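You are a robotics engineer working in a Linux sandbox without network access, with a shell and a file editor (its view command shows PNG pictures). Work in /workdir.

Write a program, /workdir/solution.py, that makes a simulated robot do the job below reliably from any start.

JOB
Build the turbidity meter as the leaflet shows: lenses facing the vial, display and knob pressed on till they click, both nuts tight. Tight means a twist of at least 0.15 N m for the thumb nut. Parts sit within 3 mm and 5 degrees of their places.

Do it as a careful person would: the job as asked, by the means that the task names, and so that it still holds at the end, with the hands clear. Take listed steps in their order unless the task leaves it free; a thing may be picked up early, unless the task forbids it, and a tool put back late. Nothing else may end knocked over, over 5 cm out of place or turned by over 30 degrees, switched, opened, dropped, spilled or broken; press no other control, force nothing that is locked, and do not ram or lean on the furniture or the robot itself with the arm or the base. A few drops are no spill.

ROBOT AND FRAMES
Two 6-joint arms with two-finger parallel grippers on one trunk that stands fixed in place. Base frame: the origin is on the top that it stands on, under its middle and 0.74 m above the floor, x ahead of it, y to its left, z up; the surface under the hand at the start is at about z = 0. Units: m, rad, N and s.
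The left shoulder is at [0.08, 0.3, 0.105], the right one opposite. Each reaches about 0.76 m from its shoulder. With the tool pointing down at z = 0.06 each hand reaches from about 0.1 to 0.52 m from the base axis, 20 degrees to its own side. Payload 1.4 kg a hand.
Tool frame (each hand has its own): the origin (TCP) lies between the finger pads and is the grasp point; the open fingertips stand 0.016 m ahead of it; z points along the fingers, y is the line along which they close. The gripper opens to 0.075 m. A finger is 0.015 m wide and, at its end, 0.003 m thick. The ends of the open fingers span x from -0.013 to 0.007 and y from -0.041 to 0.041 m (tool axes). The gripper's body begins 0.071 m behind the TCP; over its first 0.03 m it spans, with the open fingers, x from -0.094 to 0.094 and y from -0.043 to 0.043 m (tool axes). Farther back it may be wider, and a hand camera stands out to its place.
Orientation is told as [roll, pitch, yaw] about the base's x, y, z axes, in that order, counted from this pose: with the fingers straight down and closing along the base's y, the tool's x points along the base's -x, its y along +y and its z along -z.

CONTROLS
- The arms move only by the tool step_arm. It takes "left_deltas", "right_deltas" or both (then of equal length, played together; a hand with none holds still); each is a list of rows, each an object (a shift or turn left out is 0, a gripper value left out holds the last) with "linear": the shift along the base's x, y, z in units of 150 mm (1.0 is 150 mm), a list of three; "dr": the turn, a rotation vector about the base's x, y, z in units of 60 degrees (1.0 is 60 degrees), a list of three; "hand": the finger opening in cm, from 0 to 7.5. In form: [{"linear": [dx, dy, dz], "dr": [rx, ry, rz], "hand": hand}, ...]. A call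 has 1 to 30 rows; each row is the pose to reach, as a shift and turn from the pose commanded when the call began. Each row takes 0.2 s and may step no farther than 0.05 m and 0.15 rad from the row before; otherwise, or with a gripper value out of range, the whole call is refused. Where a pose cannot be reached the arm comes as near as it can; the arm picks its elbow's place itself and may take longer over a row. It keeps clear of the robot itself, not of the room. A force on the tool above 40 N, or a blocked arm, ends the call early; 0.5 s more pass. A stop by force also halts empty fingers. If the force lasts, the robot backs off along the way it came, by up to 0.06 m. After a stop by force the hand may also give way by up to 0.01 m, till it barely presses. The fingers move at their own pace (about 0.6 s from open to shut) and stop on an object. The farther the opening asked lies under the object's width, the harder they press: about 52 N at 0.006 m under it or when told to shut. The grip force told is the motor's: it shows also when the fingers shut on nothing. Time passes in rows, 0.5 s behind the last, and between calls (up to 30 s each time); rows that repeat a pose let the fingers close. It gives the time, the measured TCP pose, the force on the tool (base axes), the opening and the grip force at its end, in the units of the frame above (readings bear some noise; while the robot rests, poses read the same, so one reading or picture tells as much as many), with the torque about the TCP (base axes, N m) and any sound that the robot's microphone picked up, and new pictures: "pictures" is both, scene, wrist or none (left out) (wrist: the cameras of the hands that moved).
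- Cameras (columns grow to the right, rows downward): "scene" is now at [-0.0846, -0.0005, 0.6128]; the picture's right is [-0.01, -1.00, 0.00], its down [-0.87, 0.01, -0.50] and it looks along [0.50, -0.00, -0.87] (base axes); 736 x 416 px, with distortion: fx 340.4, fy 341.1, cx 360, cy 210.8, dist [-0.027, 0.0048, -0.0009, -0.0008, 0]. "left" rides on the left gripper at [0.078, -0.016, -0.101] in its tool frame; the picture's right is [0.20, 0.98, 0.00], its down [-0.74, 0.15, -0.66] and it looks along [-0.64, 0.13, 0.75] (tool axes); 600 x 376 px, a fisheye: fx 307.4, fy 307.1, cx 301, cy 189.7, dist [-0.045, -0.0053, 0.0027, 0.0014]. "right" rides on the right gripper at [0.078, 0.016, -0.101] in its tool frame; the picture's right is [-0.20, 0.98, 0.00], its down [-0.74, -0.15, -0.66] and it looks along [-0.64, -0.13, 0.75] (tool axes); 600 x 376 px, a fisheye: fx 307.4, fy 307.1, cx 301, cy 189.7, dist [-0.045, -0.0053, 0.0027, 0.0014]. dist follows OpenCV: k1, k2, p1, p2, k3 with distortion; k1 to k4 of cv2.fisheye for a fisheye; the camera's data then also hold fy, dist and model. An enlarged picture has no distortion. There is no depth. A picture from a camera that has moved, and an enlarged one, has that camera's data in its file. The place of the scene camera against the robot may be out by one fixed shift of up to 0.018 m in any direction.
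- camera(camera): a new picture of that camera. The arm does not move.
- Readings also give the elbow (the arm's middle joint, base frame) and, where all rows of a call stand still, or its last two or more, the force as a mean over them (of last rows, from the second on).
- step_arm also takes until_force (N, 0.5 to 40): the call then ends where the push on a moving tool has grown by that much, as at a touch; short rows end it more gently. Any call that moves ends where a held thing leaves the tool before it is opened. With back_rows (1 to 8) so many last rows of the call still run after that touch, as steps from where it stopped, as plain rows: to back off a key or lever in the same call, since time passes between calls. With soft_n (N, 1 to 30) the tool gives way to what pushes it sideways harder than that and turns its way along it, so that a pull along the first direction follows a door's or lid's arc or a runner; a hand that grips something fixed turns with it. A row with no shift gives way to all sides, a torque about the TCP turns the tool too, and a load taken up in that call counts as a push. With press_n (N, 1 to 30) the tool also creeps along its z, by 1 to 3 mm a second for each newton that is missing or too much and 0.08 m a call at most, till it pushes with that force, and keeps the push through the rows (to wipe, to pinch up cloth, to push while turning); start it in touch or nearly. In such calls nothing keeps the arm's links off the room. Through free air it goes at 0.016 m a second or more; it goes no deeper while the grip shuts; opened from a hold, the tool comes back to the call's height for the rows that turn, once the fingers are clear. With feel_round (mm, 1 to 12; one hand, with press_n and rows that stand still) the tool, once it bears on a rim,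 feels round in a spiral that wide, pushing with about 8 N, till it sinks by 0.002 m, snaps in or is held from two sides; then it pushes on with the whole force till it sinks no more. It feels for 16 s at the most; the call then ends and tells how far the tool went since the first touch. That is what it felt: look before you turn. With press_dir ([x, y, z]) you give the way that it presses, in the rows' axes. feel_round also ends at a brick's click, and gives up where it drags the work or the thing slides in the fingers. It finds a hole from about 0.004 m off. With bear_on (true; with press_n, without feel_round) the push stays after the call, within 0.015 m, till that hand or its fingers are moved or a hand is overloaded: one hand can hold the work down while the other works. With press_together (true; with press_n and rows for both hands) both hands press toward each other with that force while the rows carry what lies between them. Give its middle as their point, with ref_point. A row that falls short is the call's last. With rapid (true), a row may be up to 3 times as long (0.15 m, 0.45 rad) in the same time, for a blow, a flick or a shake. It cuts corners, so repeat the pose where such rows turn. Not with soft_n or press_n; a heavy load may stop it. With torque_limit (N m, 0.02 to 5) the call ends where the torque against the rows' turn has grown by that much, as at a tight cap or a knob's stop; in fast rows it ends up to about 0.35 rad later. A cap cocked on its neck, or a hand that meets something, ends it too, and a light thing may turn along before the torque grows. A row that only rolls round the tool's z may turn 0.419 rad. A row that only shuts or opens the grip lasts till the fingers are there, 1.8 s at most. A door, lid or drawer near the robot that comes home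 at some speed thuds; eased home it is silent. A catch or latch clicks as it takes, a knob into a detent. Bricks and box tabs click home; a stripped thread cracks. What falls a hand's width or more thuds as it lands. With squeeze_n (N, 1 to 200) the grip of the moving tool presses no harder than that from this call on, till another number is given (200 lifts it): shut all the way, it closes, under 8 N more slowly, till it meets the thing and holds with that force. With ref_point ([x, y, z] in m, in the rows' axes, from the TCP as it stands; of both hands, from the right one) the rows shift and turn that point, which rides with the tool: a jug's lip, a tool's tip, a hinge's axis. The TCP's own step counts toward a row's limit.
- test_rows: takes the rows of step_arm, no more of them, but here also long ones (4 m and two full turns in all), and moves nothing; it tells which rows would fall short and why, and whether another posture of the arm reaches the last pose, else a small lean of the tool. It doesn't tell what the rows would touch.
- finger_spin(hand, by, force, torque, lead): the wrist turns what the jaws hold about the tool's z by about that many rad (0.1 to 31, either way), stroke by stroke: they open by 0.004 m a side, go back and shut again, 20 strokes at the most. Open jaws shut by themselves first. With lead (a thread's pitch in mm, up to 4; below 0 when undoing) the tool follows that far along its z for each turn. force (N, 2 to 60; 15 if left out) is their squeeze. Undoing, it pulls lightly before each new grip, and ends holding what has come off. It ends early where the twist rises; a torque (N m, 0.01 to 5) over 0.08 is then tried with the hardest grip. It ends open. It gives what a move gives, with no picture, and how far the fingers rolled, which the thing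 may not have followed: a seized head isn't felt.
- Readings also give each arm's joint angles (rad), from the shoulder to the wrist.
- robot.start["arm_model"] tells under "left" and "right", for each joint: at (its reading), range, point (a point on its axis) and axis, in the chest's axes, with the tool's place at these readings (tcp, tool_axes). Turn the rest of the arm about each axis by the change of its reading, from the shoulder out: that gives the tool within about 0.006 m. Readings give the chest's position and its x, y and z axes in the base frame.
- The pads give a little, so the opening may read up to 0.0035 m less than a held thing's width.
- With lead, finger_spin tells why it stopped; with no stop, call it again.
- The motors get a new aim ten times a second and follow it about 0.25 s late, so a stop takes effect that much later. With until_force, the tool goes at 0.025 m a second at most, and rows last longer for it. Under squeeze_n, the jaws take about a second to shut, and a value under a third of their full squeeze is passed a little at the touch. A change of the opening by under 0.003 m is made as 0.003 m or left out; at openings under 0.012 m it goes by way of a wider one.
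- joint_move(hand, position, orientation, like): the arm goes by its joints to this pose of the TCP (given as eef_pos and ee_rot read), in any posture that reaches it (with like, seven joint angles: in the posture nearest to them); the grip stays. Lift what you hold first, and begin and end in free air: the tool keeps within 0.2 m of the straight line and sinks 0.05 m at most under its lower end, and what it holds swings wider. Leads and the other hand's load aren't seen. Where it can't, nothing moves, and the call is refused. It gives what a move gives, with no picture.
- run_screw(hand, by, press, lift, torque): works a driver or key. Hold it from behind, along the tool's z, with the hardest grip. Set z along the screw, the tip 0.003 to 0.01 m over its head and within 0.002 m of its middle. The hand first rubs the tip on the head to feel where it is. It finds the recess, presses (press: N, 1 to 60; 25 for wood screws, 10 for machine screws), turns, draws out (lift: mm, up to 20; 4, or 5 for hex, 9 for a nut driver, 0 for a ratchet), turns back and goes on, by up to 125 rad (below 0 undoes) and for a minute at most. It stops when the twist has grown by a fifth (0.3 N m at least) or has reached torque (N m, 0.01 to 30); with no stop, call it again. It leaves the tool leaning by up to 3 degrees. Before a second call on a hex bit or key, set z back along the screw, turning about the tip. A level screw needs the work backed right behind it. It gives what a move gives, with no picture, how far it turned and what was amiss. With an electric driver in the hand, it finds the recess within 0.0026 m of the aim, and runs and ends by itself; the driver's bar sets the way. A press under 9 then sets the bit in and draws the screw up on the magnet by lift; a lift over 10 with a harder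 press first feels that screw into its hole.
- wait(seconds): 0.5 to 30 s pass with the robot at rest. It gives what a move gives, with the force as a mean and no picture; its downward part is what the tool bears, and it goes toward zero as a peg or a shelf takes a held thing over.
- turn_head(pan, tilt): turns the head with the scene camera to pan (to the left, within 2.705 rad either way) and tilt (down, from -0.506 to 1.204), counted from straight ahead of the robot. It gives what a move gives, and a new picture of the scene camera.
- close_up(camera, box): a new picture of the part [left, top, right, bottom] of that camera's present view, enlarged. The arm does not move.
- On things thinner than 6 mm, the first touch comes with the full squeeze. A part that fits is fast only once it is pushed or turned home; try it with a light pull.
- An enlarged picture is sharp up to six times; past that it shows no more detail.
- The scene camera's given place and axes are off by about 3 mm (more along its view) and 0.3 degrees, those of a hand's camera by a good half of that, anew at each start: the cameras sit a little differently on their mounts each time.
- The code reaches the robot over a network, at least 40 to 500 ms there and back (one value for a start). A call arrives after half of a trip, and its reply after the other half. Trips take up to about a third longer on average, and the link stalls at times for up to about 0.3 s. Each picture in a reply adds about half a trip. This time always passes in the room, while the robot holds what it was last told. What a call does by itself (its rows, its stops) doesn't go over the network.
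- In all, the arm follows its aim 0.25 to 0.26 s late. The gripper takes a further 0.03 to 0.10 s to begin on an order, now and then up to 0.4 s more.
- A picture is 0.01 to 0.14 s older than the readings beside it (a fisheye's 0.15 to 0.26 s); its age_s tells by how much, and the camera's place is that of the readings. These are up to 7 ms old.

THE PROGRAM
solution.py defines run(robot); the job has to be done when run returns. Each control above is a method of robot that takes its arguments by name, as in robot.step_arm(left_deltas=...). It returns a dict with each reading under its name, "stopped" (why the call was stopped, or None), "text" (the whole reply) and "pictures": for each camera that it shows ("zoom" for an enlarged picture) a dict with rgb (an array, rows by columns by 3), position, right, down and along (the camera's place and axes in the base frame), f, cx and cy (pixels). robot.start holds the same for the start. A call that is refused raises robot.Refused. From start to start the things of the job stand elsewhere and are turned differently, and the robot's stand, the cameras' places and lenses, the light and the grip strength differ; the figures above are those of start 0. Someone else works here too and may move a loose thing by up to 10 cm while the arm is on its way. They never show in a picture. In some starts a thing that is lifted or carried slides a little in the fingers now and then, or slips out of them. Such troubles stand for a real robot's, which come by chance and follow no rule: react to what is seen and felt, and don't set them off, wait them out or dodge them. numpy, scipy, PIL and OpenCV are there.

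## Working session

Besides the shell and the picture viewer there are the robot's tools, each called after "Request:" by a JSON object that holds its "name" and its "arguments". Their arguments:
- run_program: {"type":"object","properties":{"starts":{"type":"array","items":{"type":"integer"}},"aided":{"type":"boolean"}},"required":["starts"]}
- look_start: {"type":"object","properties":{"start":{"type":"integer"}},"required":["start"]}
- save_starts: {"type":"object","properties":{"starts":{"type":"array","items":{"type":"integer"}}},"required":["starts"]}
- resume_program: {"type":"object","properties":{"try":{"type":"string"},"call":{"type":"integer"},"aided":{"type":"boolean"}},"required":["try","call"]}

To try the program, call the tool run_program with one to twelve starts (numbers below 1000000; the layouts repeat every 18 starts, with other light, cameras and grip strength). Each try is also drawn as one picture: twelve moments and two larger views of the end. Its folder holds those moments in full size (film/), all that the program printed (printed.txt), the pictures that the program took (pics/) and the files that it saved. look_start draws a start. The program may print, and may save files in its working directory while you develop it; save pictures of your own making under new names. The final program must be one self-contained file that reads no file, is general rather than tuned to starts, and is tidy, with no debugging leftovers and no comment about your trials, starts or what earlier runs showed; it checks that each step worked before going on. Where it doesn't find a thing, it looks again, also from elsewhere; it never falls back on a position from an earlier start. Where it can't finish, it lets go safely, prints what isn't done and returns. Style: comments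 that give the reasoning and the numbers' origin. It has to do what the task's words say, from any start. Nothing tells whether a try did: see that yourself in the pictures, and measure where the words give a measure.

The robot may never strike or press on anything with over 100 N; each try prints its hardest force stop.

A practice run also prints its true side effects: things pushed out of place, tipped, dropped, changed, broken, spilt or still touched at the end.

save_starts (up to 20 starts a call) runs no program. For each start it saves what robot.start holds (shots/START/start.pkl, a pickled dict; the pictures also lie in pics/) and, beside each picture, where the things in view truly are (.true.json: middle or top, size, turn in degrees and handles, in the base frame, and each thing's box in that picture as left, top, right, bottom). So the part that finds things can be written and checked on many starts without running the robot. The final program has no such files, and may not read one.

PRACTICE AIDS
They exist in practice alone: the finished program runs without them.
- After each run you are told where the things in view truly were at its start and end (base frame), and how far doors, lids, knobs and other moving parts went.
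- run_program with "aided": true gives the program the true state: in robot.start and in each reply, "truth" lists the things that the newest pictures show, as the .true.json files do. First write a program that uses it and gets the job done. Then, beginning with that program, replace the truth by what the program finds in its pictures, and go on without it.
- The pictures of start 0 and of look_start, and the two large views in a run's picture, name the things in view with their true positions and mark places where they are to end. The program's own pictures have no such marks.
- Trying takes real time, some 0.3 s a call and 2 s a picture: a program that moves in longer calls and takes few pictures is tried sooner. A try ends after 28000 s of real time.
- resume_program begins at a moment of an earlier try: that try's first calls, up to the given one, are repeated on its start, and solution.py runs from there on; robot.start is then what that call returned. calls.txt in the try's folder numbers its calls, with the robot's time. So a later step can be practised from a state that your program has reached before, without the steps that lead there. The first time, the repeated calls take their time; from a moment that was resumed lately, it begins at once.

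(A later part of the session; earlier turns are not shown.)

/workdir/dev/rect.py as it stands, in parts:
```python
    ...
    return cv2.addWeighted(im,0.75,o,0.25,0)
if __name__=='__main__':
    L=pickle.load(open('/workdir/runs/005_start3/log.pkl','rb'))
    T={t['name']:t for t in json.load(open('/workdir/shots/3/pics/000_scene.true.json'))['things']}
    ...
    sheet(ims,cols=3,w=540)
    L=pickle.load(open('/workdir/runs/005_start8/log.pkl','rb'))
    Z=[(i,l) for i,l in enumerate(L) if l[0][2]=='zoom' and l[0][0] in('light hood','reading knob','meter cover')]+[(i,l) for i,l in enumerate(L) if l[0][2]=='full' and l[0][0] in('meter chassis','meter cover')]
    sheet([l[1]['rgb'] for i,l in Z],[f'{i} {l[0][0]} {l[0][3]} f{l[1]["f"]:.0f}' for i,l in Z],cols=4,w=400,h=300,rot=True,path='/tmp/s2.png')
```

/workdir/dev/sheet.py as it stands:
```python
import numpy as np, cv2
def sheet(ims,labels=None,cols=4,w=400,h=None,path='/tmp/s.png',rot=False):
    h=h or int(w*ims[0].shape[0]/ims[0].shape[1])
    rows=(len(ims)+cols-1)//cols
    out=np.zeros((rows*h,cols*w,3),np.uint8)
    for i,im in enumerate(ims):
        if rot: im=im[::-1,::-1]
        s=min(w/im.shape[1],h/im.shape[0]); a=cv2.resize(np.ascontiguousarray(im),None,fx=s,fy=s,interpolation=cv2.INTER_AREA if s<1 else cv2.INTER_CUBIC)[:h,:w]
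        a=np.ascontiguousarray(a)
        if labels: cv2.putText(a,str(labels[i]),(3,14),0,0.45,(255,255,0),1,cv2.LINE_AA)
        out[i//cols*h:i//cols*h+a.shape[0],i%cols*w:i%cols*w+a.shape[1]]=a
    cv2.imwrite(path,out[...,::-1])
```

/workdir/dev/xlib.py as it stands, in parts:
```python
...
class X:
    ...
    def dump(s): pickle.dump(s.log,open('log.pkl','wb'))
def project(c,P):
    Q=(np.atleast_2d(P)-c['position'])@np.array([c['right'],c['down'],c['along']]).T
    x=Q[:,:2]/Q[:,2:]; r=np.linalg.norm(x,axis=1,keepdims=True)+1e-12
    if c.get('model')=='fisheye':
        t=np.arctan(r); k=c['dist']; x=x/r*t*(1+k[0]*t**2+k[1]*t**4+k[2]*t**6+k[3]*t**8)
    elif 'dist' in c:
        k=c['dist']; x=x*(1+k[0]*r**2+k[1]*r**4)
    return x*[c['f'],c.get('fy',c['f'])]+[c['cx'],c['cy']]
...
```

View /tmp/s.png

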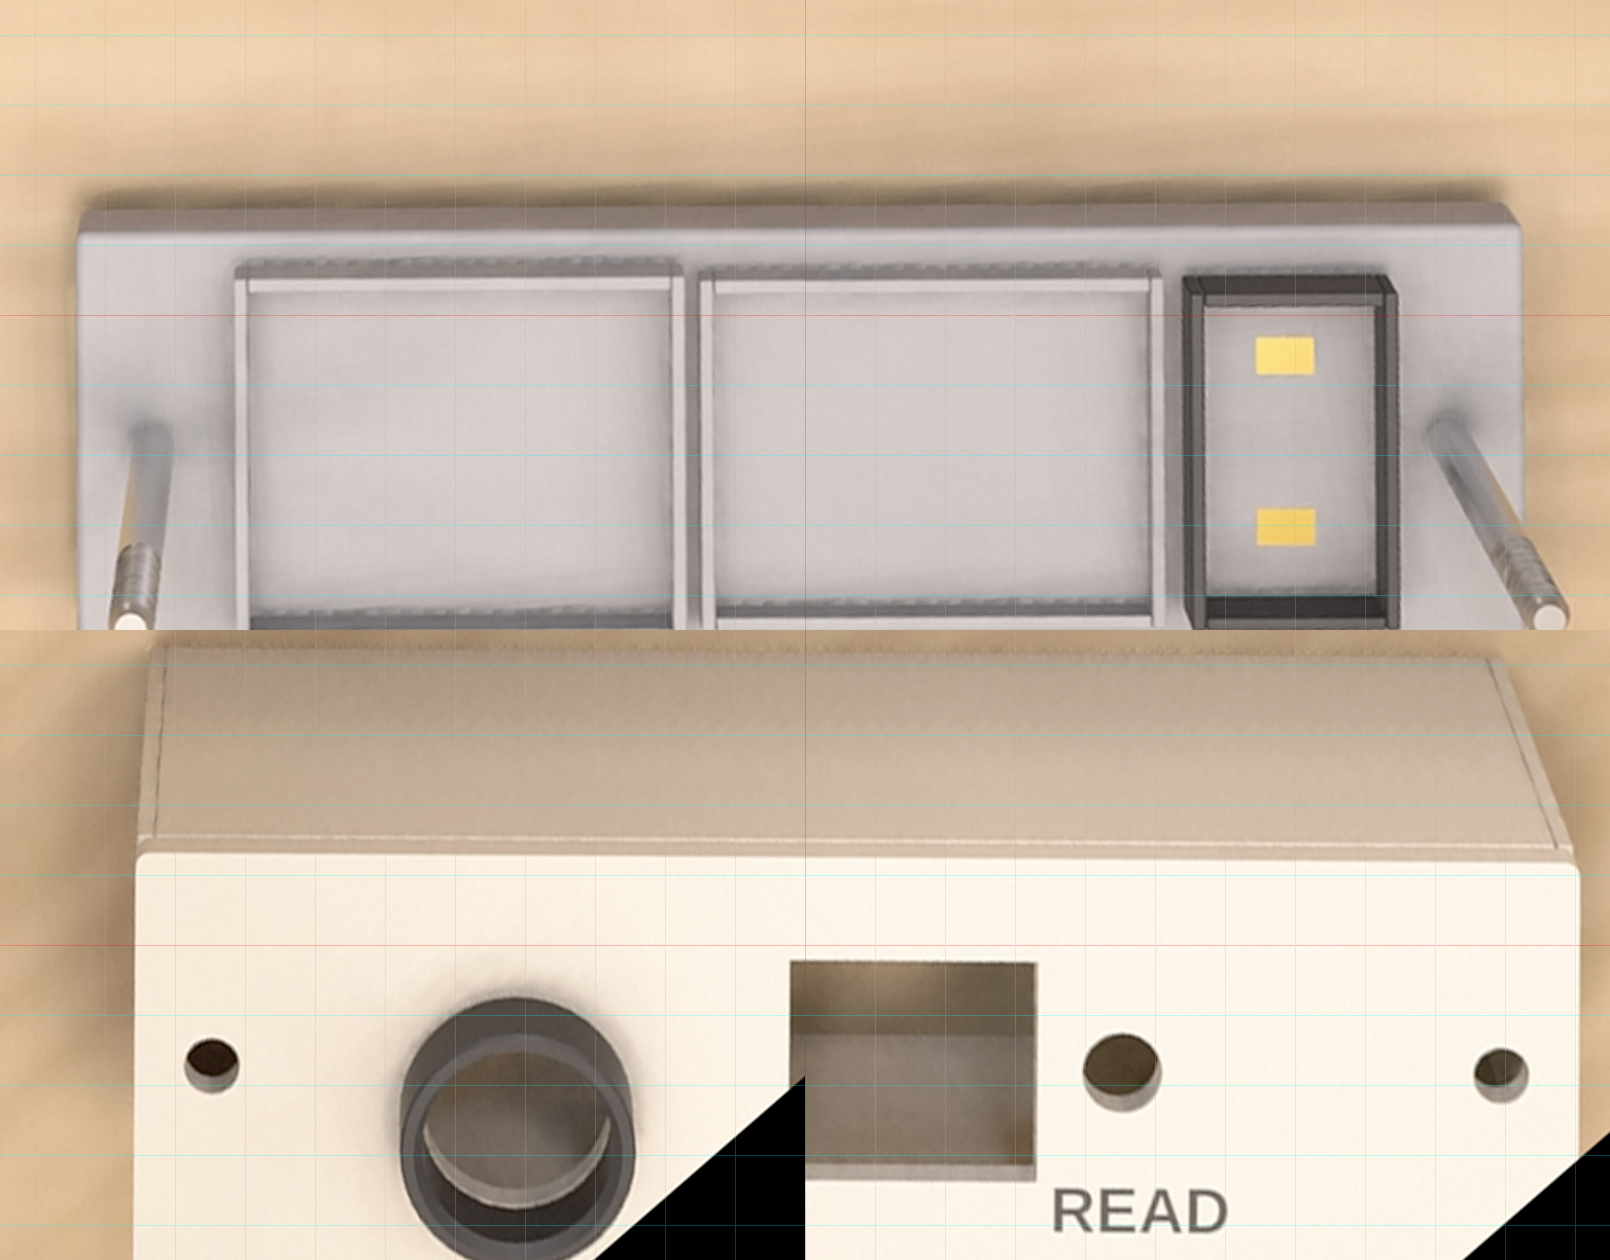

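View /tmp/s2.png

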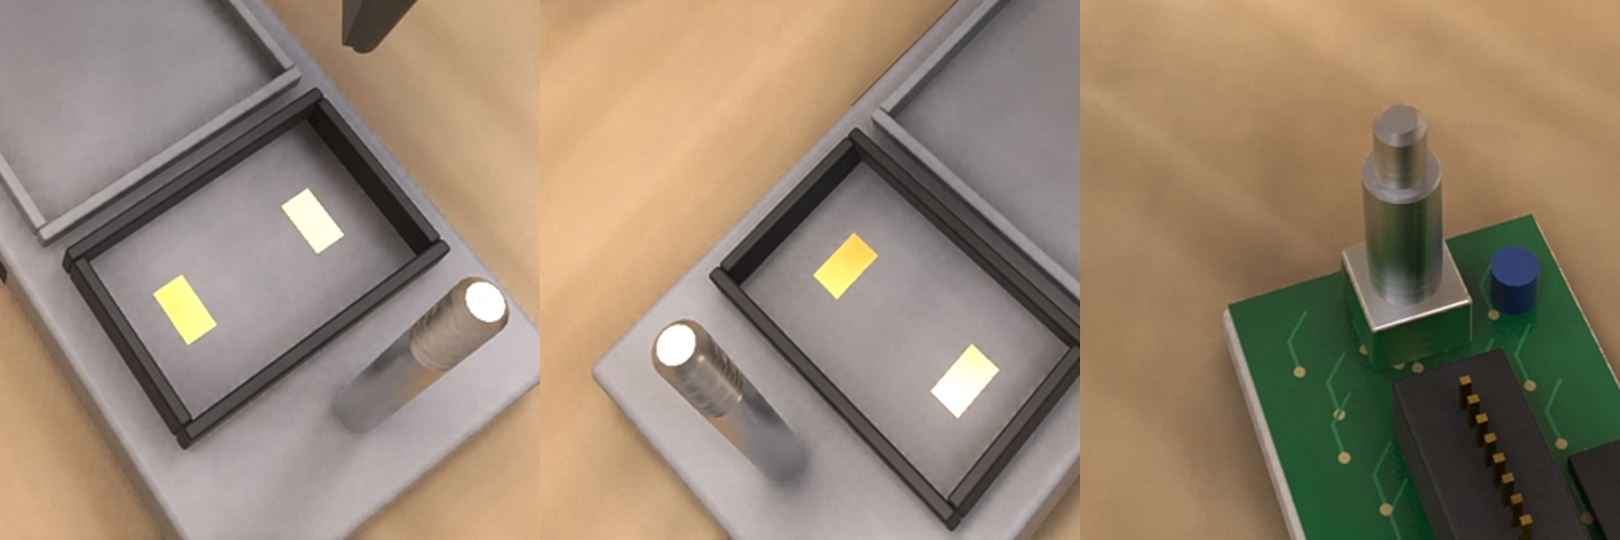

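```bash
mkdir -p /workdir/src && cd /workdir && cat > src/a_geometry.py <<'EOF'
import itertools

import cv2
import numpy as np
from scipy.spatial import ConvexHull
from scipy.spatial.transform import Rotation

cv2.setNumThreads(1)

# ----------------------------------------------------------------------------
# Geometry. Lengths are in mm and poses are 4 x 4 matrices. A small change of a
# pose is a 6-vector: a shift, and a turn about the pose's own origin, both in
# the parent's axes.
# ----------------------------------------------------------------------------

DEG = np.pi / 180
EYE = np.eye(4)
UP = np.array([0.0, 0.0, 1.0])


def pose(xyz=(0, 0, 0), turn=(0, 0, 0)):
    T = np.eye(4)
    T[:3, :3] = cv2.Rodrigues(np.array(turn, float))[0]
    T[:3, 3] = xyz
    return T


def upright(x=0.0, y=0.0, z=0.0, yaw=0.0):
    return pose((x, y, z), (0, 0, yaw))


def inverse(T):
    out = np.eye(4)
    out[:3, :3] = T[:3, :3].T
    out[:3, 3] = -T[:3, :3].T @ T[:3, 3]
    return out


def apply(T, points):
    return np.asarray(points, float) @ T[:3, :3].T + T[:3, 3]


def changed(T, change):
    out = pose(T[:3, 3] + change[:3], change[3:])
    out[:3, :3] = out[:3, :3] @ T[:3, :3]
    return out


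def difference(A, B):
    """The change that takes pose B to pose A."""
    turn = Rotation.from_matrix(A[:3, :3] @ B[:3, :3].T).as_rotvec()
    return np.r_[A[:3, 3] - B[:3, 3], turn]


def raised(T, height):
    return upright(z=height) @ T


def yaw_of(T):
    return np.arctan2(T[1, 0] - T[0, 1], T[0, 0] + T[1, 1])


def tilt_of(T):
    return np.arccos(np.clip(T[2, 2], -1, 1))


def wrap(angle):
    return (angle + np.pi) % (2 * np.pi) - np.pi


def norm(v):
    return np.linalg.norm(v, axis=-1)


def unit(v):
    return v / (norm(v)[..., None] + 1e-12)


def dot(a, b):
    return (a * b).sum(-1)


def skew(v):
    return np.array([[0, -v[2], v[1]], [v[2], 0, -v[0]], [-v[1], v[0], 0]])


def spread(shift, turn, axes=EYE):
    """Covariance of a pose from its deviations (mm, degrees) along the given axes."""
    S = np.kron(np.eye(2), axes[:3, :3]) * np.r_[np.ones(3) * shift, np.ones(3) * turn * DEG]
    return S @ S.T


class Picture:
    """One picture with its lens, placed in a frame of the caller's choice.

    `frame` takes the base frame (as read) to that frame: the tool's for a hand
    camera, so that the arm's own errors stay out of it.
    """

    def __init__(self, data, frame=EYE):
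        T = np.eye(4)
        axes = np.array([data['right'], data['down'], data['along']], float).T
        T[:3, :3] = Rotation.from_matrix(axes).as_matrix()
        T[:3, 3] = 1000 * np.array(data['position'])
        self.T = frame @ T
        self.rgb = np.asarray(data['rgb'])
        self.f = np.array([data['f'], data.get('fy', data['f'])])
        # Pixel centres lie half a pixel inside the picture's corner.
        self.centre = np.array([data['cx'], data['cy']]) - 0.5
        self.model = data.get('model')
        self.dist = data.get('dist')
        self.size = np.array(self.rgb.shape[1::-1])
        self.pyramid = {}

    @property
    def eye(self):
        return self.T[:3, 3]

    def project(self, points):
        q = (points - self.eye) @ self.T[:3, :3]
        if self.model == 'fisheye':
            r = norm(q[..., :2])[..., None] + 1e-9
            a = np.minimum(np.arctan2(r, q[..., 2:]), 1.5)
            x = q[..., :2] / r * a * np.polyval(np.r_[self.dist[::-1], 1], a * a)
        else:
            x = q[..., :2] / np.maximum(q[..., 2:], 1.0)
            if self.model:
                k1, k2, p1, p2 = self.dist[:4]
                r2 = np.minimum(dot(x, x), 4.0)[..., None]
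                p = np.array([p2, p1])
                x = x * (1 + k1 * r2 + k2 * r2 * r2 + 2 * dot(x, p)[..., None]) + r2 * p
        return x * self.f + self.centre

    def shows(self, pixels, margin=2):
        return np.all((pixels > margin) & (pixels < self.size - 1 - margin), -1)

    def pixel_size(self, point):
        return norm(point - self.eye) / self.f[0]

    def box_round(self, points, margin=4):
        """The close_up box that holds these points."""
        pixels = self.project(np.asarray(points))
        low = np.clip(pixels.min(0) - margin, 0, self.size - 20)
        high = np.clip(pixels.max(0) + margin, low + 20, self.size)
        return [int(v) for v in np.r_[low, high]]

    def colours(self, pixels, level=0):
        """Colours at these (rows, columns, 2) pixels, the picture halved `level` times."""
        if level not in self.pyramid:
            image = cv2.GaussianBlur(self.rgb.astype(np.float32), (0, 0), 0.7)
            for _ in range(level):
                image = cv2.pyrDown(image)
            self.pyramid[level] = image
        at = (pixels / 2 ** level).astype(np.float32)
        return cv2.remap(self.pyramid[level], at, None, cv2.INTER_LINEAR,
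                         borderMode=cv2.BORDER_REPLICATE)
EOF
cat > src/b_solids.py <<'EOF'


# ----------------------------------------------------------------------------
# Solid models. A part is a few convex solids with holes. Rays cast at them tell
# which edges a camera sees and which colours to expect on either side.
# ----------------------------------------------------------------------------

DARK = 12.0  # added to grey levels before the logarithm, to keep grain in black parts small
TABLE = np.log(np.array([200.0, 162.0, 120.0]) + DARK)


class Solid:
    """`paint` is the colour of an upward face and of a wall, by a table of colour TABLE."""

    def __init__(self, paint, fillet=0.0, holes=(), traced=True):
        self.paint = np.log(np.array(paint, float) + DARK)
        self.fillet, self.holes, self.traced = fillet, holes, traced

    def hit(self, origin, rays):
        """Distance along each ray (inf for a miss) and the colour met there."""
        near, far, flat = self.span(origin, rays)
        colour = self.paint[1 - flat]
        for hole in self.holes:
            enter, leave, _ = hole.span(origin, rays)
            through = (enter - 0.05 <= near) & (near < leave)
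            near = np.where(through, leave, near)
            colour[through] = hole.paint[1]
        return np.where((near < far - 1e-3) & (near > 0), near, np.inf), colour


class Prism(Solid):
    """The convex hull of some corners."""

    def __init__(self, corners, paint, **more):
        super().__init__(paint, **more)
        self.corners = np.array(corners, float)
        planes = ConvexHull(self.corners).equations
        self.planes = planes[np.unique(planes.round(5), axis=0, return_index=True)[1]]

    def span(self, origin, rays):
        slope = rays @ self.planes[:, :3].T + 1e-12
        t = -(self.planes[:, :3] @ origin + self.planes[:, 3]) / slope
        enter = np.where(slope < 0, t, -np.inf)
        near, far = enter.max(1), np.where(slope > 0, t, np.inf).min(1)
        return np.where(near < far, near, np.inf), far, self.planes[enter.argmax(1), 2] > 0.7

    def edges(self, step):
        on = np.abs(self.corners @ self.planes[:, :3].T + self.planes[:, 3]) < 1e-3
        for i, j in itertools.combinations(range(len(self.corners)), 2):
            faces = self.planes[on[i] & on[j], :3]
            A, B = self.corners[i], self.corners[j]
            if len(faces) == 2 and norm(B - A) > 1.0:
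                n = max(1, round(norm(B - A) / step))
                # Corners are rounded, so the samples keep away from them.
                share = (np.arange(n) + 1) / (n + 1)
                yield A + np.outer(share, B - A), unit(B - A), faces[0], faces[1], self.fillet, 0


class Cylinder(Solid):
    """Stands on the origin of the frame T."""

    def __init__(self, T, radius, height, paint, **more):
        super().__init__(paint, **more)
        self.T, self.radius, self.height = T, radius, height
        self.corners = apply(T, [(radius * np.cos(a), radius * np.sin(a), z)
                                 for a in np.arange(8) * np.pi / 4 for z in (0, height)])

    def span(self, origin, rays):
        o, d = (origin - self.T[:3, 3]) @ self.T[:3, :3], rays @ self.T[:3, :3] + 1e-12
        a, b = dot(d[:, :2], d[:, :2]), d[:, :2] @ o[:2]
        square = b * b - a * (o[:2] @ o[:2] - self.radius ** 2)
        root = np.sqrt(np.maximum(square, 0))
        low, high = -o[2] / d[:, 2], (self.height - o[2]) / d[:, 2]
        cap, wall = np.minimum(low, high), (-b - root) / a
        near, far = np.maximum(cap, wall), np.minimum(np.maximum(low, high), (root - b) / a)
        return np.where((square > 0) & (near < far), near, np.inf), far, cap > wall

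    def edges(self, step):
        R = self.T[:3, :3]
        count = max(12, round(2 * np.pi * self.radius / step))
        angles = np.arange(count) * 2 * np.pi / count
        out = np.stack([np.cos(angles), np.sin(angles), 0 * angles], 1) @ R.T
        for z, side in ((self.height, 1), (0, -1)):
            rim = self.T[:3, 3] + z * R[:, 2] + self.radius * out
            yield rim, np.cross(R[:, 2], out), side * R[:, 2], out, self.fillet, 0
        # The wall is four upright edges, each rounded with the whole radius.
        n = int(self.height / step)
        axis = self.T[:3, 3] + np.outer((np.arange(n) + 1) / (n + 1) * self.height, R[:, 2])
        for i, j in itertools.product((1, -1), repeat=2):
            a, b = i * R[:, 0], j * R[:, 1]
            yield axis + self.radius * (a + b), R[:, 2], a, b, self.radius, 1


def box(x, y, length, width, z0, z1, paint, **more):
    corners = itertools.product((x - length / 2, x + length / 2),
                                (y - width / 2, y + width / 2), (z0, z1))
    return Prism(list(corners), paint, **more)


def disc(x, y, diameter, z0, z1, paint, **more):
    return Cylinder(upright(x, y, z0), diameter / 2, z1 - z0, paint, **more)


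class Shape:
    """The solids of one part, with points every `step` mm along their edges."""

    def __init__(self, solids, step):
        self.solids = solids
        self.corners = np.vstack([s.corners for s in solids])
        self.low, self.high = self.corners.min(0), self.corners.max(0)
        self.middle = (self.low + self.high) / 2
        self.reach = norm(self.corners - self.middle).max() + 1
        rows = [np.hstack([np.broadcast_to(column, (len(edge[0]), np.shape(column)[-1]))
                           for column in edge[:4] + ([edge[4]], [edge[5]], [piece is not solid])])
                for solid in solids for piece in (solid, *solid.holes) if piece.traced
                for edge in piece.edges(step)]
        self.samples = np.vstack(rows) if rows else np.zeros((0, 15))

    def edges_from(self, eye):
        """Per sample: the sharp edge, where its rounding shows, its way, and if it faces the eye."""
        sharp, along, a, b = (self.samples[:, i:i + 3] for i in (0, 3, 6, 9))
        fillet, wall, hollow = self.samples[:, 12:13], *(self.samples[:, 13:].T > 0)
        core = sharp - fillet * (a + b)
        sight = eye - core
        sight -= dot(sight, along)[:, None] * along
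        # The ray that grazes a rounding touches it a little toward the eye.
        graze = fillet / norm(sight)[:, None]
        sight = unit(sight)
        fa, fb = dot(a, sight)[:, None], dot(b, sight)[:, None]
        outline = fa * fb < 0
        normal = np.where(outline, unit(np.abs(fb) * a + np.abs(fa) * b) + graze * sight, a + b)
        shown = core + fillet * unit(normal)
        facing = outline[:, 0] | (~wall & (hollow | (fa[:, 0] > 0)))
        return np.where(wall[:, None], shown, sharp), shown, along, facing


def cast(things, eye, rays):
    """Distance and colour that each ray meets among (shape, pose) pairs; else the table's."""
    depth, colour = np.full(len(rays), np.inf), np.tile(TABLE, (len(rays), 1))
    for shape, T in things:
        origin, local = (eye - T[:3, 3]) @ T[:3, :3], rays @ T[:3, :3]
        to_middle = shape.middle - origin
        near = np.flatnonzero(to_middle @ to_middle - (local @ to_middle) ** 2 < shape.reach ** 2)
        for solid in shape.solids if len(near) else ():
            t, paint = solid.hit(origin, local[near])
            first = t < depth[near]
            depth[near[first]], colour[near[first]] = t[first], paint[first]
    return depth, colour
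EOF
cat > src/d_fitting.py <<'EOF'


# ----------------------------------------------------------------------------
# Fitting a model's edges to pictures.
# ----------------------------------------------------------------------------

class Edges:
    """The edge points of a shape that one picture should show, and the colour step at each."""

    def __init__(self, picture, shape, T, others, grain, most=260):
        self.picture = picture
        sharp, shown, along, facing = shape.edges_from(apply(inverse(T), picture.eye))
        keep = np.flatnonzero(facing & picture.shows(picture.project(apply(T, shown))))
        keep = keep[thinned(len(keep), 2 * most)]
        sight = apply(T, sharp[keep]) - picture.eye
        across = unit(np.cross(sight, along[keep] @ T[:3, :3].T))
        aside = max(0.3, 0.6 * grain) * across
        rays = unit(np.vstack([sight, sight + aside, sight - aside]))
        depth, colour = cast([(shape, T), *others], picture.eye, rays)
        depth, colour = depth.reshape(3, -1), colour.reshape(3, -1, 3)
        step = colour[1] - colour[2]
        # Seen: nothing stands before it, on at least one side. Steps under 15 % are no use.
        clear = depth > norm(sight) - 0.7
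        seen = np.flatnonzero((clear[0] | (clear[1] & clear[2])) & (norm(step) > 0.25))
        seen = seen[thinned(len(seen), most)]
        self.index = keep[seen]
        self.points, self.step = shown[self.index], step[seen]
        placed, along = apply(T, self.points), along[self.index] @ T[:3, :3].T
        self.pixels = picture.project(placed)
        self.along = unit(picture.project(placed + 0.1 * along) - self.pixels)
        self.normal = self.along[:, ::-1] * [1, -1]
        side = dot(picture.project(placed + 0.1 * across[seen]) - self.pixels, self.normal)
        self.normal *= np.sign(side)[:, None]

    def trace(self, level, reach):
        """Find the peaks of the expected colour step within `reach` pixels across each edge."""
        self.scale = 2 ** level
        across = np.arange(-reach - 2, reach + 3) * self.scale
        line = self.pixels[:, None] + across[:, None] * self.normal[:, None]
        profile = sum(self.picture.colours(line + k * self.scale * self.along[:, None], level)
                      for k in (-1.5, 0, 1.5)) / 3
        weight = unit(self.step) / (profile.mean(1) + DARK)
        slope = dot(profile[:, 2:] - profile[:, :-2], weight[:, None])
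        left, mid, right = slope[:, :-2], slope[:, 1:-1], slope[:, 2:]
        peak = (mid >= left) & (mid > right) & (mid > FAINTEST) & self.picture.shows(line[:, 2:-2], 0)
        shift = 0.5 * (right - left) / np.maximum(2 * mid - left - right, 1e-6)
        self.peaks = across[2:-2] + np.clip(shift, -0.5, 0.5) * self.scale
        # A step counts fully from about a third of the expected size on.
        self.strength = peak * np.tanh(mid / (0.2 * np.minimum(norm(self.step), 1.5))[:, None])

    def match(self, T, width):
        """Per point: the way to the likeliest peak, its weight, and the pose's effect on it."""
        placed = apply(T, self.points)
        pixels = self.picture.project(placed)
        gap = self.peaks - dot(pixels - self.pixels, self.normal)[:, None]
        weight = self.strength * np.exp(-0.5 * (gap / width) ** 2)
        best = (np.arange(len(gap)), weight.argmax(1))
        slope = np.stack([dot(self.picture.project(placed + 0.1 * axis) - pixels, self.normal) / 0.1
                          for axis in np.eye(3)], 1)
        return gap[best], weight[best], np.hstack([slope, np.cross(placed - T[:3, 3], slope)])


FAINTEST = 0.035  # a step of the logarithm over two pixels that stands clear of the grain


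def thinned(count, most):
    return np.linspace(0, count - 1, min(count, most)).round().astype(int)


def level_for(picture, point, grain):
    """How often to halve a picture so that a pixel at that point covers about `grain` mm."""
    return int(np.clip(np.round(np.log2(grain / picture.pixel_size(point))), 0, 4))


class Fit:
    """A fitted pose, what the pictures alone tell of it, and the share of edges found."""

    def __init__(self, T, information, covariance, quality, count):
        self.T, self.information, self.covariance = T, information, covariance
        self.quality, self.count = quality, count


def refine(pictures, shape, start, prior, covariance, others=(), grains=(1.0, 0.4, 0.15)):
    """Draw a shape's edges onto the pictures' edges, from coarse to fine."""
    T, belief = start, np.linalg.inv(covariance)
    for grain in grains:
        middle, sets = apply(T, shape.middle), []
        for picture in pictures:
            level = level_for(picture, middle, grain)
            size = picture.pixel_size(middle)
            edges = Edges(picture, shape, T, others, size * 2 ** level)
            if len(edges.points):
                edges.trace(level, 5)
                # Flutes and roundings leave edges 0.12 mm off the model, however sharp the picture.
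                edges.noise = max(0.5 * edges.scale, 0.12 / size)
                sets.append(edges)
        count = sum(len(edges.points) for edges in sets)
        if count < 12:
            return Fit(start, np.zeros((6, 6)), covariance, 0.0, count)
        for width in (5.0, 3.5, 2.5, 2.0):
            information, pull, found = np.zeros((6, 6)), np.zeros(6), 0.0
            for edges in sets:
                gap, weight, J = edges.match(T, width * edges.noise)
                found += weight.sum()
                # Neighbours err alike: a picture counts as 40 independent points at most.
                weight = weight * min(1.0, 40 / len(gap)) / edges.noise ** 2
                information += J.T @ (J * weight[:, None])
                pull += J.T @ (weight * gap)
            pull += belief @ difference(prior, T)
            T = changed(T, np.linalg.solve(information + belief, pull))
    return Fit(T, information, np.linalg.inv(information + belief), found / count, count)


def sweep(picture, shape, T, others, grain, reach, axes):
    """Score all shifts of up to `reach` mm along two axes; returns the best few (score, pose)."""
    middle = apply(T, shape.middle)
    level = level_for(picture, middle, grain)
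    grain = picture.pixel_size(middle) * 2 ** level
    edges = Edges(picture, shape, T, others, grain, most=120)
    if len(edges.points) < 12:
        return []
    ticks = np.arange(-int(reach / grain / 1.4), int(reach / grain / 1.4) + 1) * grain * 1.4
    shifts = (ticks[:, None, None] * axes[0] + ticks[:, None] * axes[1]).reshape(-1, 3)
    placed = apply(T, edges.points)
    moves = np.stack([(picture.project(placed + 5 * axis) - picture.project(placed - 5 * axis)) / 10
                      for axis in np.eye(3)], 1)
    pixels = edges.pixels[:, None] + shifts @ moves
    across = 1.2 * 2 ** level * edges.normal[:, None]
    ratio = (picture.colours(pixels + across, level) + DARK) / (
        picture.colours(pixels - across, level) + DARK)
    step = np.einsum('nsc,nc->ns', np.log(ratio), unit(edges.step))
    score = np.tanh(np.maximum(step, 0) / (0.3 * np.minimum(norm(edges.step), 1.5))[:, None]).mean(0)
    grid = score.reshape(len(ticks), -1).astype(np.float32)
    tops = np.flatnonzero(grid >= cv2.dilate(grid, np.ones((3, 3))))
    return [(score[i], changed(T, np.r_[shifts[i], 0, 0, 0]))
            for i in tops[np.argsort(-score[tops])[:3]]]


def locate(pictures, shape, prior, covariance, others=(), reach=0.0, yaws=(0.0,), up=UP):
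    """Search `reach` mm round the prior, across `up`, at these turns; then refine the best."""
    grain = float(np.clip(shape.reach / 30, 0.5, 1.3))
    first = unit(np.cross(up, np.eye(3)[np.argmin(np.abs(up))]))
    starts = [found for yaw in yaws if reach for found in sweep(
        pictures[0], shape, changed(prior, np.r_[0, 0, 0, yaw * up]), others, grain, reach,
        (first, np.cross(up, first)))]
    starts.sort(key=lambda found: -found[0])
    starts = [T for score, T in starts[:3] if score > 0.8 * starts[0][0]] or [prior]
    fits = [refine(pictures, shape, T, prior, covariance, others, (grain, grain / 2)) for T in starts]
    best = max(fits, key=lambda fit: fit.quality)
    return refine(pictures, shape, best.T, prior, covariance, others, (0.25, 0.12))
EOF
cat > dev/dv.py <<'EOF'
"""Development helpers: loads src/* into this namespace."""
import sys, glob, pickle, json, time, os
sys.path.insert(0,'/workdir/dev')
for _f in sorted(glob.glob('/workdir/src/*.py')): exec(compile(open(_f).read(),_f,'exec'))
from sheet import sheet
np.set_printoptions(precision=2,suppress=True,linewidth=170)
def read_pose(rd,h):
    T=np.eye(4); T[:3,:3]=Rotation.from_euler('xyz',rd[h+'_ee_rot']).as_matrix()@np.diag([-1.,1,-1]); T[:3,3]=1000*np.array(rd[h+'_eef_pos']); return T
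def overlay(pic,items,others=(),crop=True,up=1,gamma=0.75):
    im=(255*(pic.rgb/255.)**gamma).astype(np.uint8)
    if up!=1: im=cv2.resize(im,None,fx=up,fy=up,interpolation=cv2.INTER_CUBIC)
    P=[]
    for k,(shape,T) in enumerate(items):
        e=Edges(pic,shape,T,list(others)+[it for j,it in enumerate(items) if j!=k],pic.pixel_size(T[:3,3]),most=900)
        if not len(e.points): continue
        e.noise=max(0.5,0.12/pic.pixel_size(T[:3,3])); e.trace(level_for(pic,T[:3,3],0.12),5); g,w,J=e.match(T,2*max(e.noise,0.5*e.scale))
        u=(e.pixels+0.5)*up-0.5; P.append(u)
        for p,ww in zip(u,w): cv2.circle(im,tuple((p*16).astype(int)),20,(0,255,0) if ww>0.4 else (255,0,0),-1,cv2.LINE_AA,4)
    if crop and P:
        P=np.vstack(P); a=np.maximum(P.min(0)-15,0).astype(int); b=(P.max(0)+15).astype(int); im=im[a[1]:b[1],a[0]:b[0]]
    return im
def render(pic,things,k=2):
    H,W=pic.rgb.shape[:2]; v,u=np.mgrid[0:H:k,0:W:k]
    rays=unit(np.c_[(np.c_[u.ravel(),v.ravel()]-pic.centre)/pic.f,np.ones(u.size)])@pic.T[:3,:3].T
    d,c=cast(things,pic.eye,rays); return np.clip(np.exp(c)-DARK,0,255).astype(np.uint8).reshape(*u.shape,3)
EOF
cat > dev/mfit.py <<'EOF'
from dv import *
BLACK=((62,58,58),(36,32,30)); PIT=((20,18,16),(20,18,16)); WHITE=((235,222,208),(185,165,145))
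RED=((200,45,45),(150,30,25)); GREEN=((55,135,65),(35,95,40)); BLUE=((45,100,190),(35,65,135))
GREY=((160,150,152),(115,105,103)); STEEL=((190,180,175),(125,112,100)); BRASS=((165,112,15),(140,85,15))
ORANGE=((228,110,30),(190,85,25)); GOLD=((240,190,70),)*2; PCB=((20,105,50),)*2; NAVY=((45,62,125),(35,45,90))
def chassis(p):
    def rim(x,l,w,t,z,paint): return box(x,0,l+2*t,w+2*t,p['h'],z,paint,fillet=0.5,holes=[box(x,0,l,w,p['h'],z,paint)])
    return [box(0,0,204,60,0,p['h'],GREY,fillet=p['f']),
      rim(p['x1'],p['l1'],p['w1'],p['t1'],p['z1'],((175,165,165),GREY[1])),rim(p['x2'],p['l2'],p['w2'],p['t1'],p['z1'],((175,165,165),GREY[1])),
      rim(p['x3'],p['l3'],p['w3'],p['t3'],p['z3'],BLACK)]+[box(p['x3'],s*p['cy'],p['cl'],p['cw'],p['h'],p['h']+0.05,GOLD) for s in(1,-1)]+\
      [disc(s*p['sx'],0,p['sd'],p['h'],p['sh'],STEEL,fillet=1.5) for s in(1,-1)]
def block(p):
    h=p['h']
    return [box(0,0,58,46,0,h,BLACK,fillet=p['f'],holes=[disc(0,p['wy'],p['wd'],3,h,PIT),box(-p['sx'],p['wy'],p['st'],p['sl'],3,h,PIT),box(p['sx'],p['wy'],p['st'],p['sl'],3,h,PIT),box(0,p['sy'],p['sl'],p['st'],3,h,PIT)]),
      box(-p['rx'],p['ry'],p['rl'],p['rw'],h,h+.05,RED),box(p['rx'],p['ry'],p['rl'],p['rw'],h,h+.05,((70,160,85),)*2),box(p['bx'],p['by'],p['bl'],p['bl'],h,h+.05,((70,120,210),)*2)]
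def card(paint,lens):
  def f(p):
    h=p['h']; side=lambda d,k,c: Cylinder(pose((0,-p['t']/2,p['lz']),(np.pi/2,0,0)),d/2,k,c)
    return [box(0,0,20,p['t'],0,h,paint,fillet=p['f']),Prism([(x,y,z) for x,y in((-p['ax'],p['ay']),(p['ax'],p['ay']),(0,p['at'])) for z in(h,h+.05)],WHITE),
      side(p['d1'],.05,(WHITE[1],)*2),side(p['d2'],.1,(lens,)*2)]
  return f
def board(p):
    h=p['h']
    return [box(0,0,60,44,0,h,WHITE,fillet=p['f']),box(0,0,p['pl'],p['pw'],h,h+.05,PCB),box(p['hx'],p['hy'],p['hl'],p['hw'],h,p['hh'],BLACK,fillet=.5),
      box(p['sx'],p['sy'],p['bl'],p['bl'],h,p['bh'],(STEEL[0],(50,85,45)),fillet=.3),disc(p['sx'],p['sy'],p['d1'],p['bh'],p['h1'],STEEL),disc(p['sx'],p['sy'],p['d2'],p['h1'],p['h2'],STEEL,fillet=1),
      box(p['ax'],p['ay'],p['al'],p['aw'],h,p['ah'],BLACK),box(p['bx'],p['by'],p['cl'],p['cw'],h,p['ah'],BLACK),disc(p['kx'],p['ky'],p['kd'],h,p['kh'],NAVY)]
def battery(p): return [box(0,0,p['l'],42,0,p['h'],ORANGE,fillet=p['f'])]
def display(p):
    h=p['h']
    return [box(0,0,p['l0'],p['w0'],0,p['h0'],BLACK,fillet=.5),box(0,0,34,p['w'],p['h0'],h,NAVY,fillet=p['f']),box(0,p['sy'],p['sl'],p['sw'],h,h+.05,((170,175,125),)*2),box(0,p['yy'],p['yl'],p['yw'],h,h+.05,((215,160,30),)*2)]
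def cover(p):
    h=p['h']; W=((40,32,22),)*2; I=(WHITE[1],(130,115,100))
    holes=lambda z,c:[disc(s*p['sx'],0,p['sd'],z,h,c) for s in(1,-1)]+[disc(p['kx'],0,p['kd'],z,h,c),box(p['wx'],0,p['wl'],p['ww'],z,h,c),disc(p['cx'],p['cy'],p['cd'],z,h,c)]
    return [box(0,0,204,60,p['u'],h,WHITE,fillet=p['f'],holes=holes(p['u'],I)),box(0,0,204,60,0,p['u'],(W[0],WHITE[1]),fillet=p['f']),
      disc(p['cx'],p['cy'],p['co'],h,p['ch'],BLACK,fillet=.5,holes=[disc(p['cx'],p['cy'],p['ci'],h,p['ch'],(BLACK[1],)*2)]),box(0,-30,p['bl'],.1,p['b0'],p['b1'],NAVY)]
def nut(p): return [disc(0,0,p['d'],p['h0'],18,BRASS,fillet=p['f'],holes=[disc(0,0,p['hd'],p['h0'],18,((55,25,5),)*2)]),disc(0,0,15,0,6,BRASS,traced=False)]
def knob(p): return [disc(0,0,p['d'],0,17,BLACK,fillet=p['f']),disc(0,0,p['rd'],17,17.05,RED)]
def hood(p): return [disc(0,0,40,0,p['h'],BLACK,fillet=p['f'])]
def vial(p): return [disc(0,0,p['d'],0,p['h0'],((200,165,125),(190,155,115))),disc(0,0,p['cd'],p['h0'],62,((215,205,195),(195,175,158)),fillet=p['f'])]
CP=dict(h=33,t=8,f=.8,ax=4,ay=3,at=-3,lz=25,d1=14,d2=8.5)
M={'meter chassis':(chassis,dict(h=8,f=.8,x1=-48,l1=60,w1=48,t1=1.8,z1=11,x2=19,l2=62,w2=46,x3=69,l3=25,w3=43,t3=1.8,z3=14,cy=12,cl=8,cw=5,sx=91,sd=6,sh=64),3),
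'optics block':(block,dict(h=19,f=.7,wy=-6,wd=26.5,sx=21,st=9.4,sl=21.4,sy=15,rx=21,ry=-20,rl=7.5,rw=4.3,bx=-16,by=15,bl=7.5),1.5),
'lamp card':(card(RED,(190,160,110)),CP,1.2),'beam sensor card':(card(GREEN,(55,42,28)),CP,1.2),'scatter sensor card':(card(BLUE,(55,42,28)),CP,1.2),
'main board':(board,dict(h=5,f=.7,pl=58,pw=42,hx=-11,hy=0,hl=30,hw=14,hh=17,sx=18.5,sy=0,bl=13,bh=15,d1=9,h1=38,d2=6,h2=49,ax=-15,ay=15,al=10,aw=7,ah=7,bx=-14,by=-15,cl=16,cw=7,kx=16,ky=-14,kd=6,kh=12),1.5),
'battery pack':(battery,dict(l=24,h=22,f=1.2),1.5),
'display module':(display,dict(h=14,w=30,l0=33,w0=29,h0=8,f=.7,sy=3.7,sl=32,sw=20.5,yy=-11,yl=26.5,yw=4.3),1.5),
'meter cover':(cover,dict(h=40,u=37,f=1,sx=91,sd=7.6,kx=37.5,kd=11,wx=8,wl=35,ww=31,cx=-48,cy=-6,cd=27,co=33,ci=27,ch=46,bl=195,b0=24,b1=28),3),
'thumb nut':(nut,dict(d=23.5,h0=7,f=.4,hd=7),1),'reading knob':(knob,dict(d=18.5,f=.5,rd=12.5),1),'light hood':(hood,dict(h=34,f=1.5),1.5),'measuring vial':(vial,dict(d=24,h0=50,cd=24.6,f=.5),1.2)}
def data(name):
    out=[]
    for run in ('005_start3','005_start8','006_start3'):
        L=pickle.load(open(f'/workdir/runs/{run}/log.pkl','rb'))
        TT=json.load(open(f'/workdir/shots/{run.split("start")[1]}/pics/000_scene.true.json'))['things']
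        for tag,pic,rd in L:
            if tag[0]==name and tag[2]=='zoom':
                P=Picture(pic); c=[t for t in TT if t['name']==name]
                t=min(c,key=lambda t:norm(P.project(1000*np.array(t['centre']))-P.size/2))
                xy=1000*np.array(t['centre'][:2]); yaw=t['yaw']
                if name=='meter cover' and run=='005_start3': xy,yaw=(258,-253),50
                out.append((P,upright(*xy,0,yaw*DEG),tag[1]))
    return out
def fit(name,show=True,fixed=()):
    f,p,step=M[name]; p=dict(p); D=data(name); sh=Shape(f(p),step)
    cov=lambda c: spread(20,0.4 if c=='scene' else 3)
    Ts=[]
    for P,T,c in D:
        r=locate([P],sh,T,cov(c),reach=28,yaws=np.array([-3,0,3])*DEG); Ts.append(r)
    good=[i for i,r in enumerate(Ts) if r.quality>0.6*max(x.quality for x in Ts) ]
    Ts=[r.T for r in Ts]; keys=[k for k in p if k not in fixed]; p0=np.array([p[k] for k in keys],float)
    for it,(grain,wd) in enumerate([(.5,4),(.5,3),(.25,4),(.25,3),(.25,3),(.12,3),(.12,2.5),(.12,2),(.12,2),(.12,2)]):
        sh=Shape(f(p),step); alts=[]
        for k in keys:
            for e in (0.01,-0.01):
                s2=Shape(f({**p,k:p[k]+e}),step)
                if s2.samples.shape==sh.samples.shape and np.abs(s2.samples-sh.samples).max()<0.1: break
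            else: s2=sh
            alts.append((s2,e))
        n=len(keys); H=np.zeros((n+6*len(good),)*2); b=np.zeros(len(H)); Q=[]
        for j,i in enumerate(good):
            P,T0,c=D[i]; T=Ts[i]; mid=apply(T,sh.middle); lv=level_for(P,mid,grain); size=P.pixel_size(mid)
            e=Edges(P,sh,T,[],size*2**lv,most=700); e.trace(lv,5); noise=max(.5*e.scale,.12/size)
            g,w,J=e.match(T,wd*noise); eye=apply(inverse(T),P.eye); Q.append(w.mean())
            Jp=np.stack([((s2.edges_from(eye)[1][e.index]-e.points)@T[:3,:3].T*J[:,:3]).sum(1)/ee for s2,ee in alts],1)
            A=np.zeros((len(g),len(H))); A[:,:n]=Jp; sl=slice(n+6*j,n+6*j+6); A[:,sl]=J; w=w/noise**2*0.3
            H+=A.T@(A*w[:,None]); b+=A.T@(w*g); B=np.linalg.inv(cov(c)); H[sl,sl]+=B; b[sl]+=B@difference(T0,T)
        H[:n,:n]+=np.eye(n)/1.0; b[:n]+=(p0-np.array([p[k] for k in keys]))/1.0*0.3
        d=np.linalg.solve(H,b)
        for k,x in zip(keys,d): p[k]=max(p[k]+x,0.0) if k=='f' else p[k]+x
        for j,i in enumerate(good): Ts[i]=changed(Ts[i],d[n+6*j:n+6*j+6])
    sd=np.sqrt(np.diag(np.linalg.inv(H)))
    print(name,len(good),'/',len(D),'q',np.array(Q)); print('   ',', '.join(f'{k}={p[k]:.2f}'+('?' if s>0.2 else '') for k,s in zip(keys,sd)))
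    sh=Shape(f(p),step)
    return [overlay(D[i][0],[(sh,Ts[i])])[::-1,::-1] for i in good],p,[(D[i],Ts[i]) for i in good]
if __name__=='__main__':
    ims=[]; out={}
    for name in M:
        if len(sys.argv)>1 and not any(a in name for a in sys.argv[1:]): continue
        t=time.time(); im,p,poses=fit(name); ims+=im[:1]+im[2:3] if len(sys.argv)==1 else im[:6]; out[name]=(p,poses)
    pickle.dump(out,open('/tmp/mfit.pkl','wb'))
    sheet(ims,cols=6 if len(sys.argv)==1 else 3,w=270 if len(sys.argv)==1 else 520,h=270 if len(sys.argv)==1 else 480)
EOF
cd dev && time python3 mfit.py
```

```text
meter chassis 8 / 9 q [0.65 0.47 0.51 0.62 0.44 0.73 0.76 0.78]
    h=12.09, f=0.63, x1=-47.96, l1=59.10, w1=47.42, t1=2.42, z1=17.11, x2=18.01, l2=60.80, w2=45.02, x3=68.09, l3=25.30, w3=43.53, t3=1.79, z3=19.27, cy=12.05, cl=8.10, cw=5.07, sx=91.16, sd=5.95, sh=65.18
optics block 7 / 7 q [0.91 0.88 0.89 0.86 0.82 0.93 0.94]
    h=18.86, f=0.49, wy=-6.00, wd=26.60, sx=21.10, st=9.10, sl=21.19, sy=15.05, rx=21.07, ry=-19.90, rl=7.35, rw=4.13, bx=-15.66, by=15.04, bl=7.23
lamp card 4 / 4 q [0.82 0.85 0.87 0.9 ]
    h=32.77?, t=8.17, f=1.74, ax=4.05, ay=2.18, at=-3.36, lz=22.74, d1=14.04, d2=8.35
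beam sensor card 7 / 7 q [0.79 0.91 0.76 0.79 0.93 0.81 0.95]
    h=33.69?, t=8.12, f=1.56, ax=4.14, ay=2.34, at=-3.30, lz=23.46, d1=14.13, d2=8.46
scatter sensor card 7 / 7 q [0.76 0.9  0.73 0.75 0.82 0.86 0.9 ]
    h=33.25, t=8.11, f=1.77, ax=4.09, ay=2.25, at=-3.35, lz=23.07, d1=14.04, d2=8.36
main board 7 / 7 q [0.71 0.69 0.7  0.61 0.73 0.67 0.68]
    h=4.58?, f=0.00, pl=58.53, pw=42.47, hx=-10.01, hy=-0.01, hl=29.82, hw=13.77, hh=17.17?, sx=19.46, sy=0.02, bl=12.80, bh=15.39?, d1=9.15, h1=37.03?, d2=5.99, h2=46.74?, ax=-14.96, ay=14.53, al=9.66, aw=6.73, ah=6.95?, bx=-14.04, by=-14.54, cl=15.50, cw=6.52, kx=17.93, ky=-14.07, kd=5.89, kh=12.07?
battery pack 7 / 7 q [0.75 0.72 0.73 0.63 0.67 0.71 0.78]
    l=24.03, h=22.97, f=2.33?
display module 7 / 7 q [0.94 0.93 0.94 0.95 0.94 0.94 0.95]
    h=14.37, w=30.04, l0=33.79, w0=29.69, h0=6.90, f=0.97, sy=3.49, sl=31.14, sw=20.16, yy=-11.05, yl=26.19, yw=4.19
meter cover 7 / 8 q [0.88 0.91 0.85 0.83 0.83 0.85 0.92]
    h=39.24?, u=36.42?, f=0.35, sx=90.99, sd=7.72, kx=37.46, kd=11.18, wx=7.99, wl=35.04, ww=30.97, cx=-48.05, cy=-6.03, cd=26.86, co=33.01, ci=26.86, ch=45.92?, bl=195.00?, b0=23.40?, b1=30.39?
thumb nut 12 / 12 q [0.62 0.65 0.57 0.68 0.74 0.72 0.65 0.67 0.62 0.69 0.73 0.74]
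    d=24.00?, h0=7.50, f=0.20, hd=6.79
reading knob 4 / 4 q [0.8  0.79 0.79 0.83]
    d=18.49, f=1.63, rd=12.60
light hood 4 / 4 q [0.83 0.75 0.79 0.91]
    h=33.13?, f=0.99
measuring vial 7 / 7 q [0.56 0.82 0.83 0.72 0.85 0.65 0.87]
    d=24.64?, h0=50.80?, cd=25.23?, f=0.75
real	0m33.201s
user	0m39.273s
sys	0m3.118s
```

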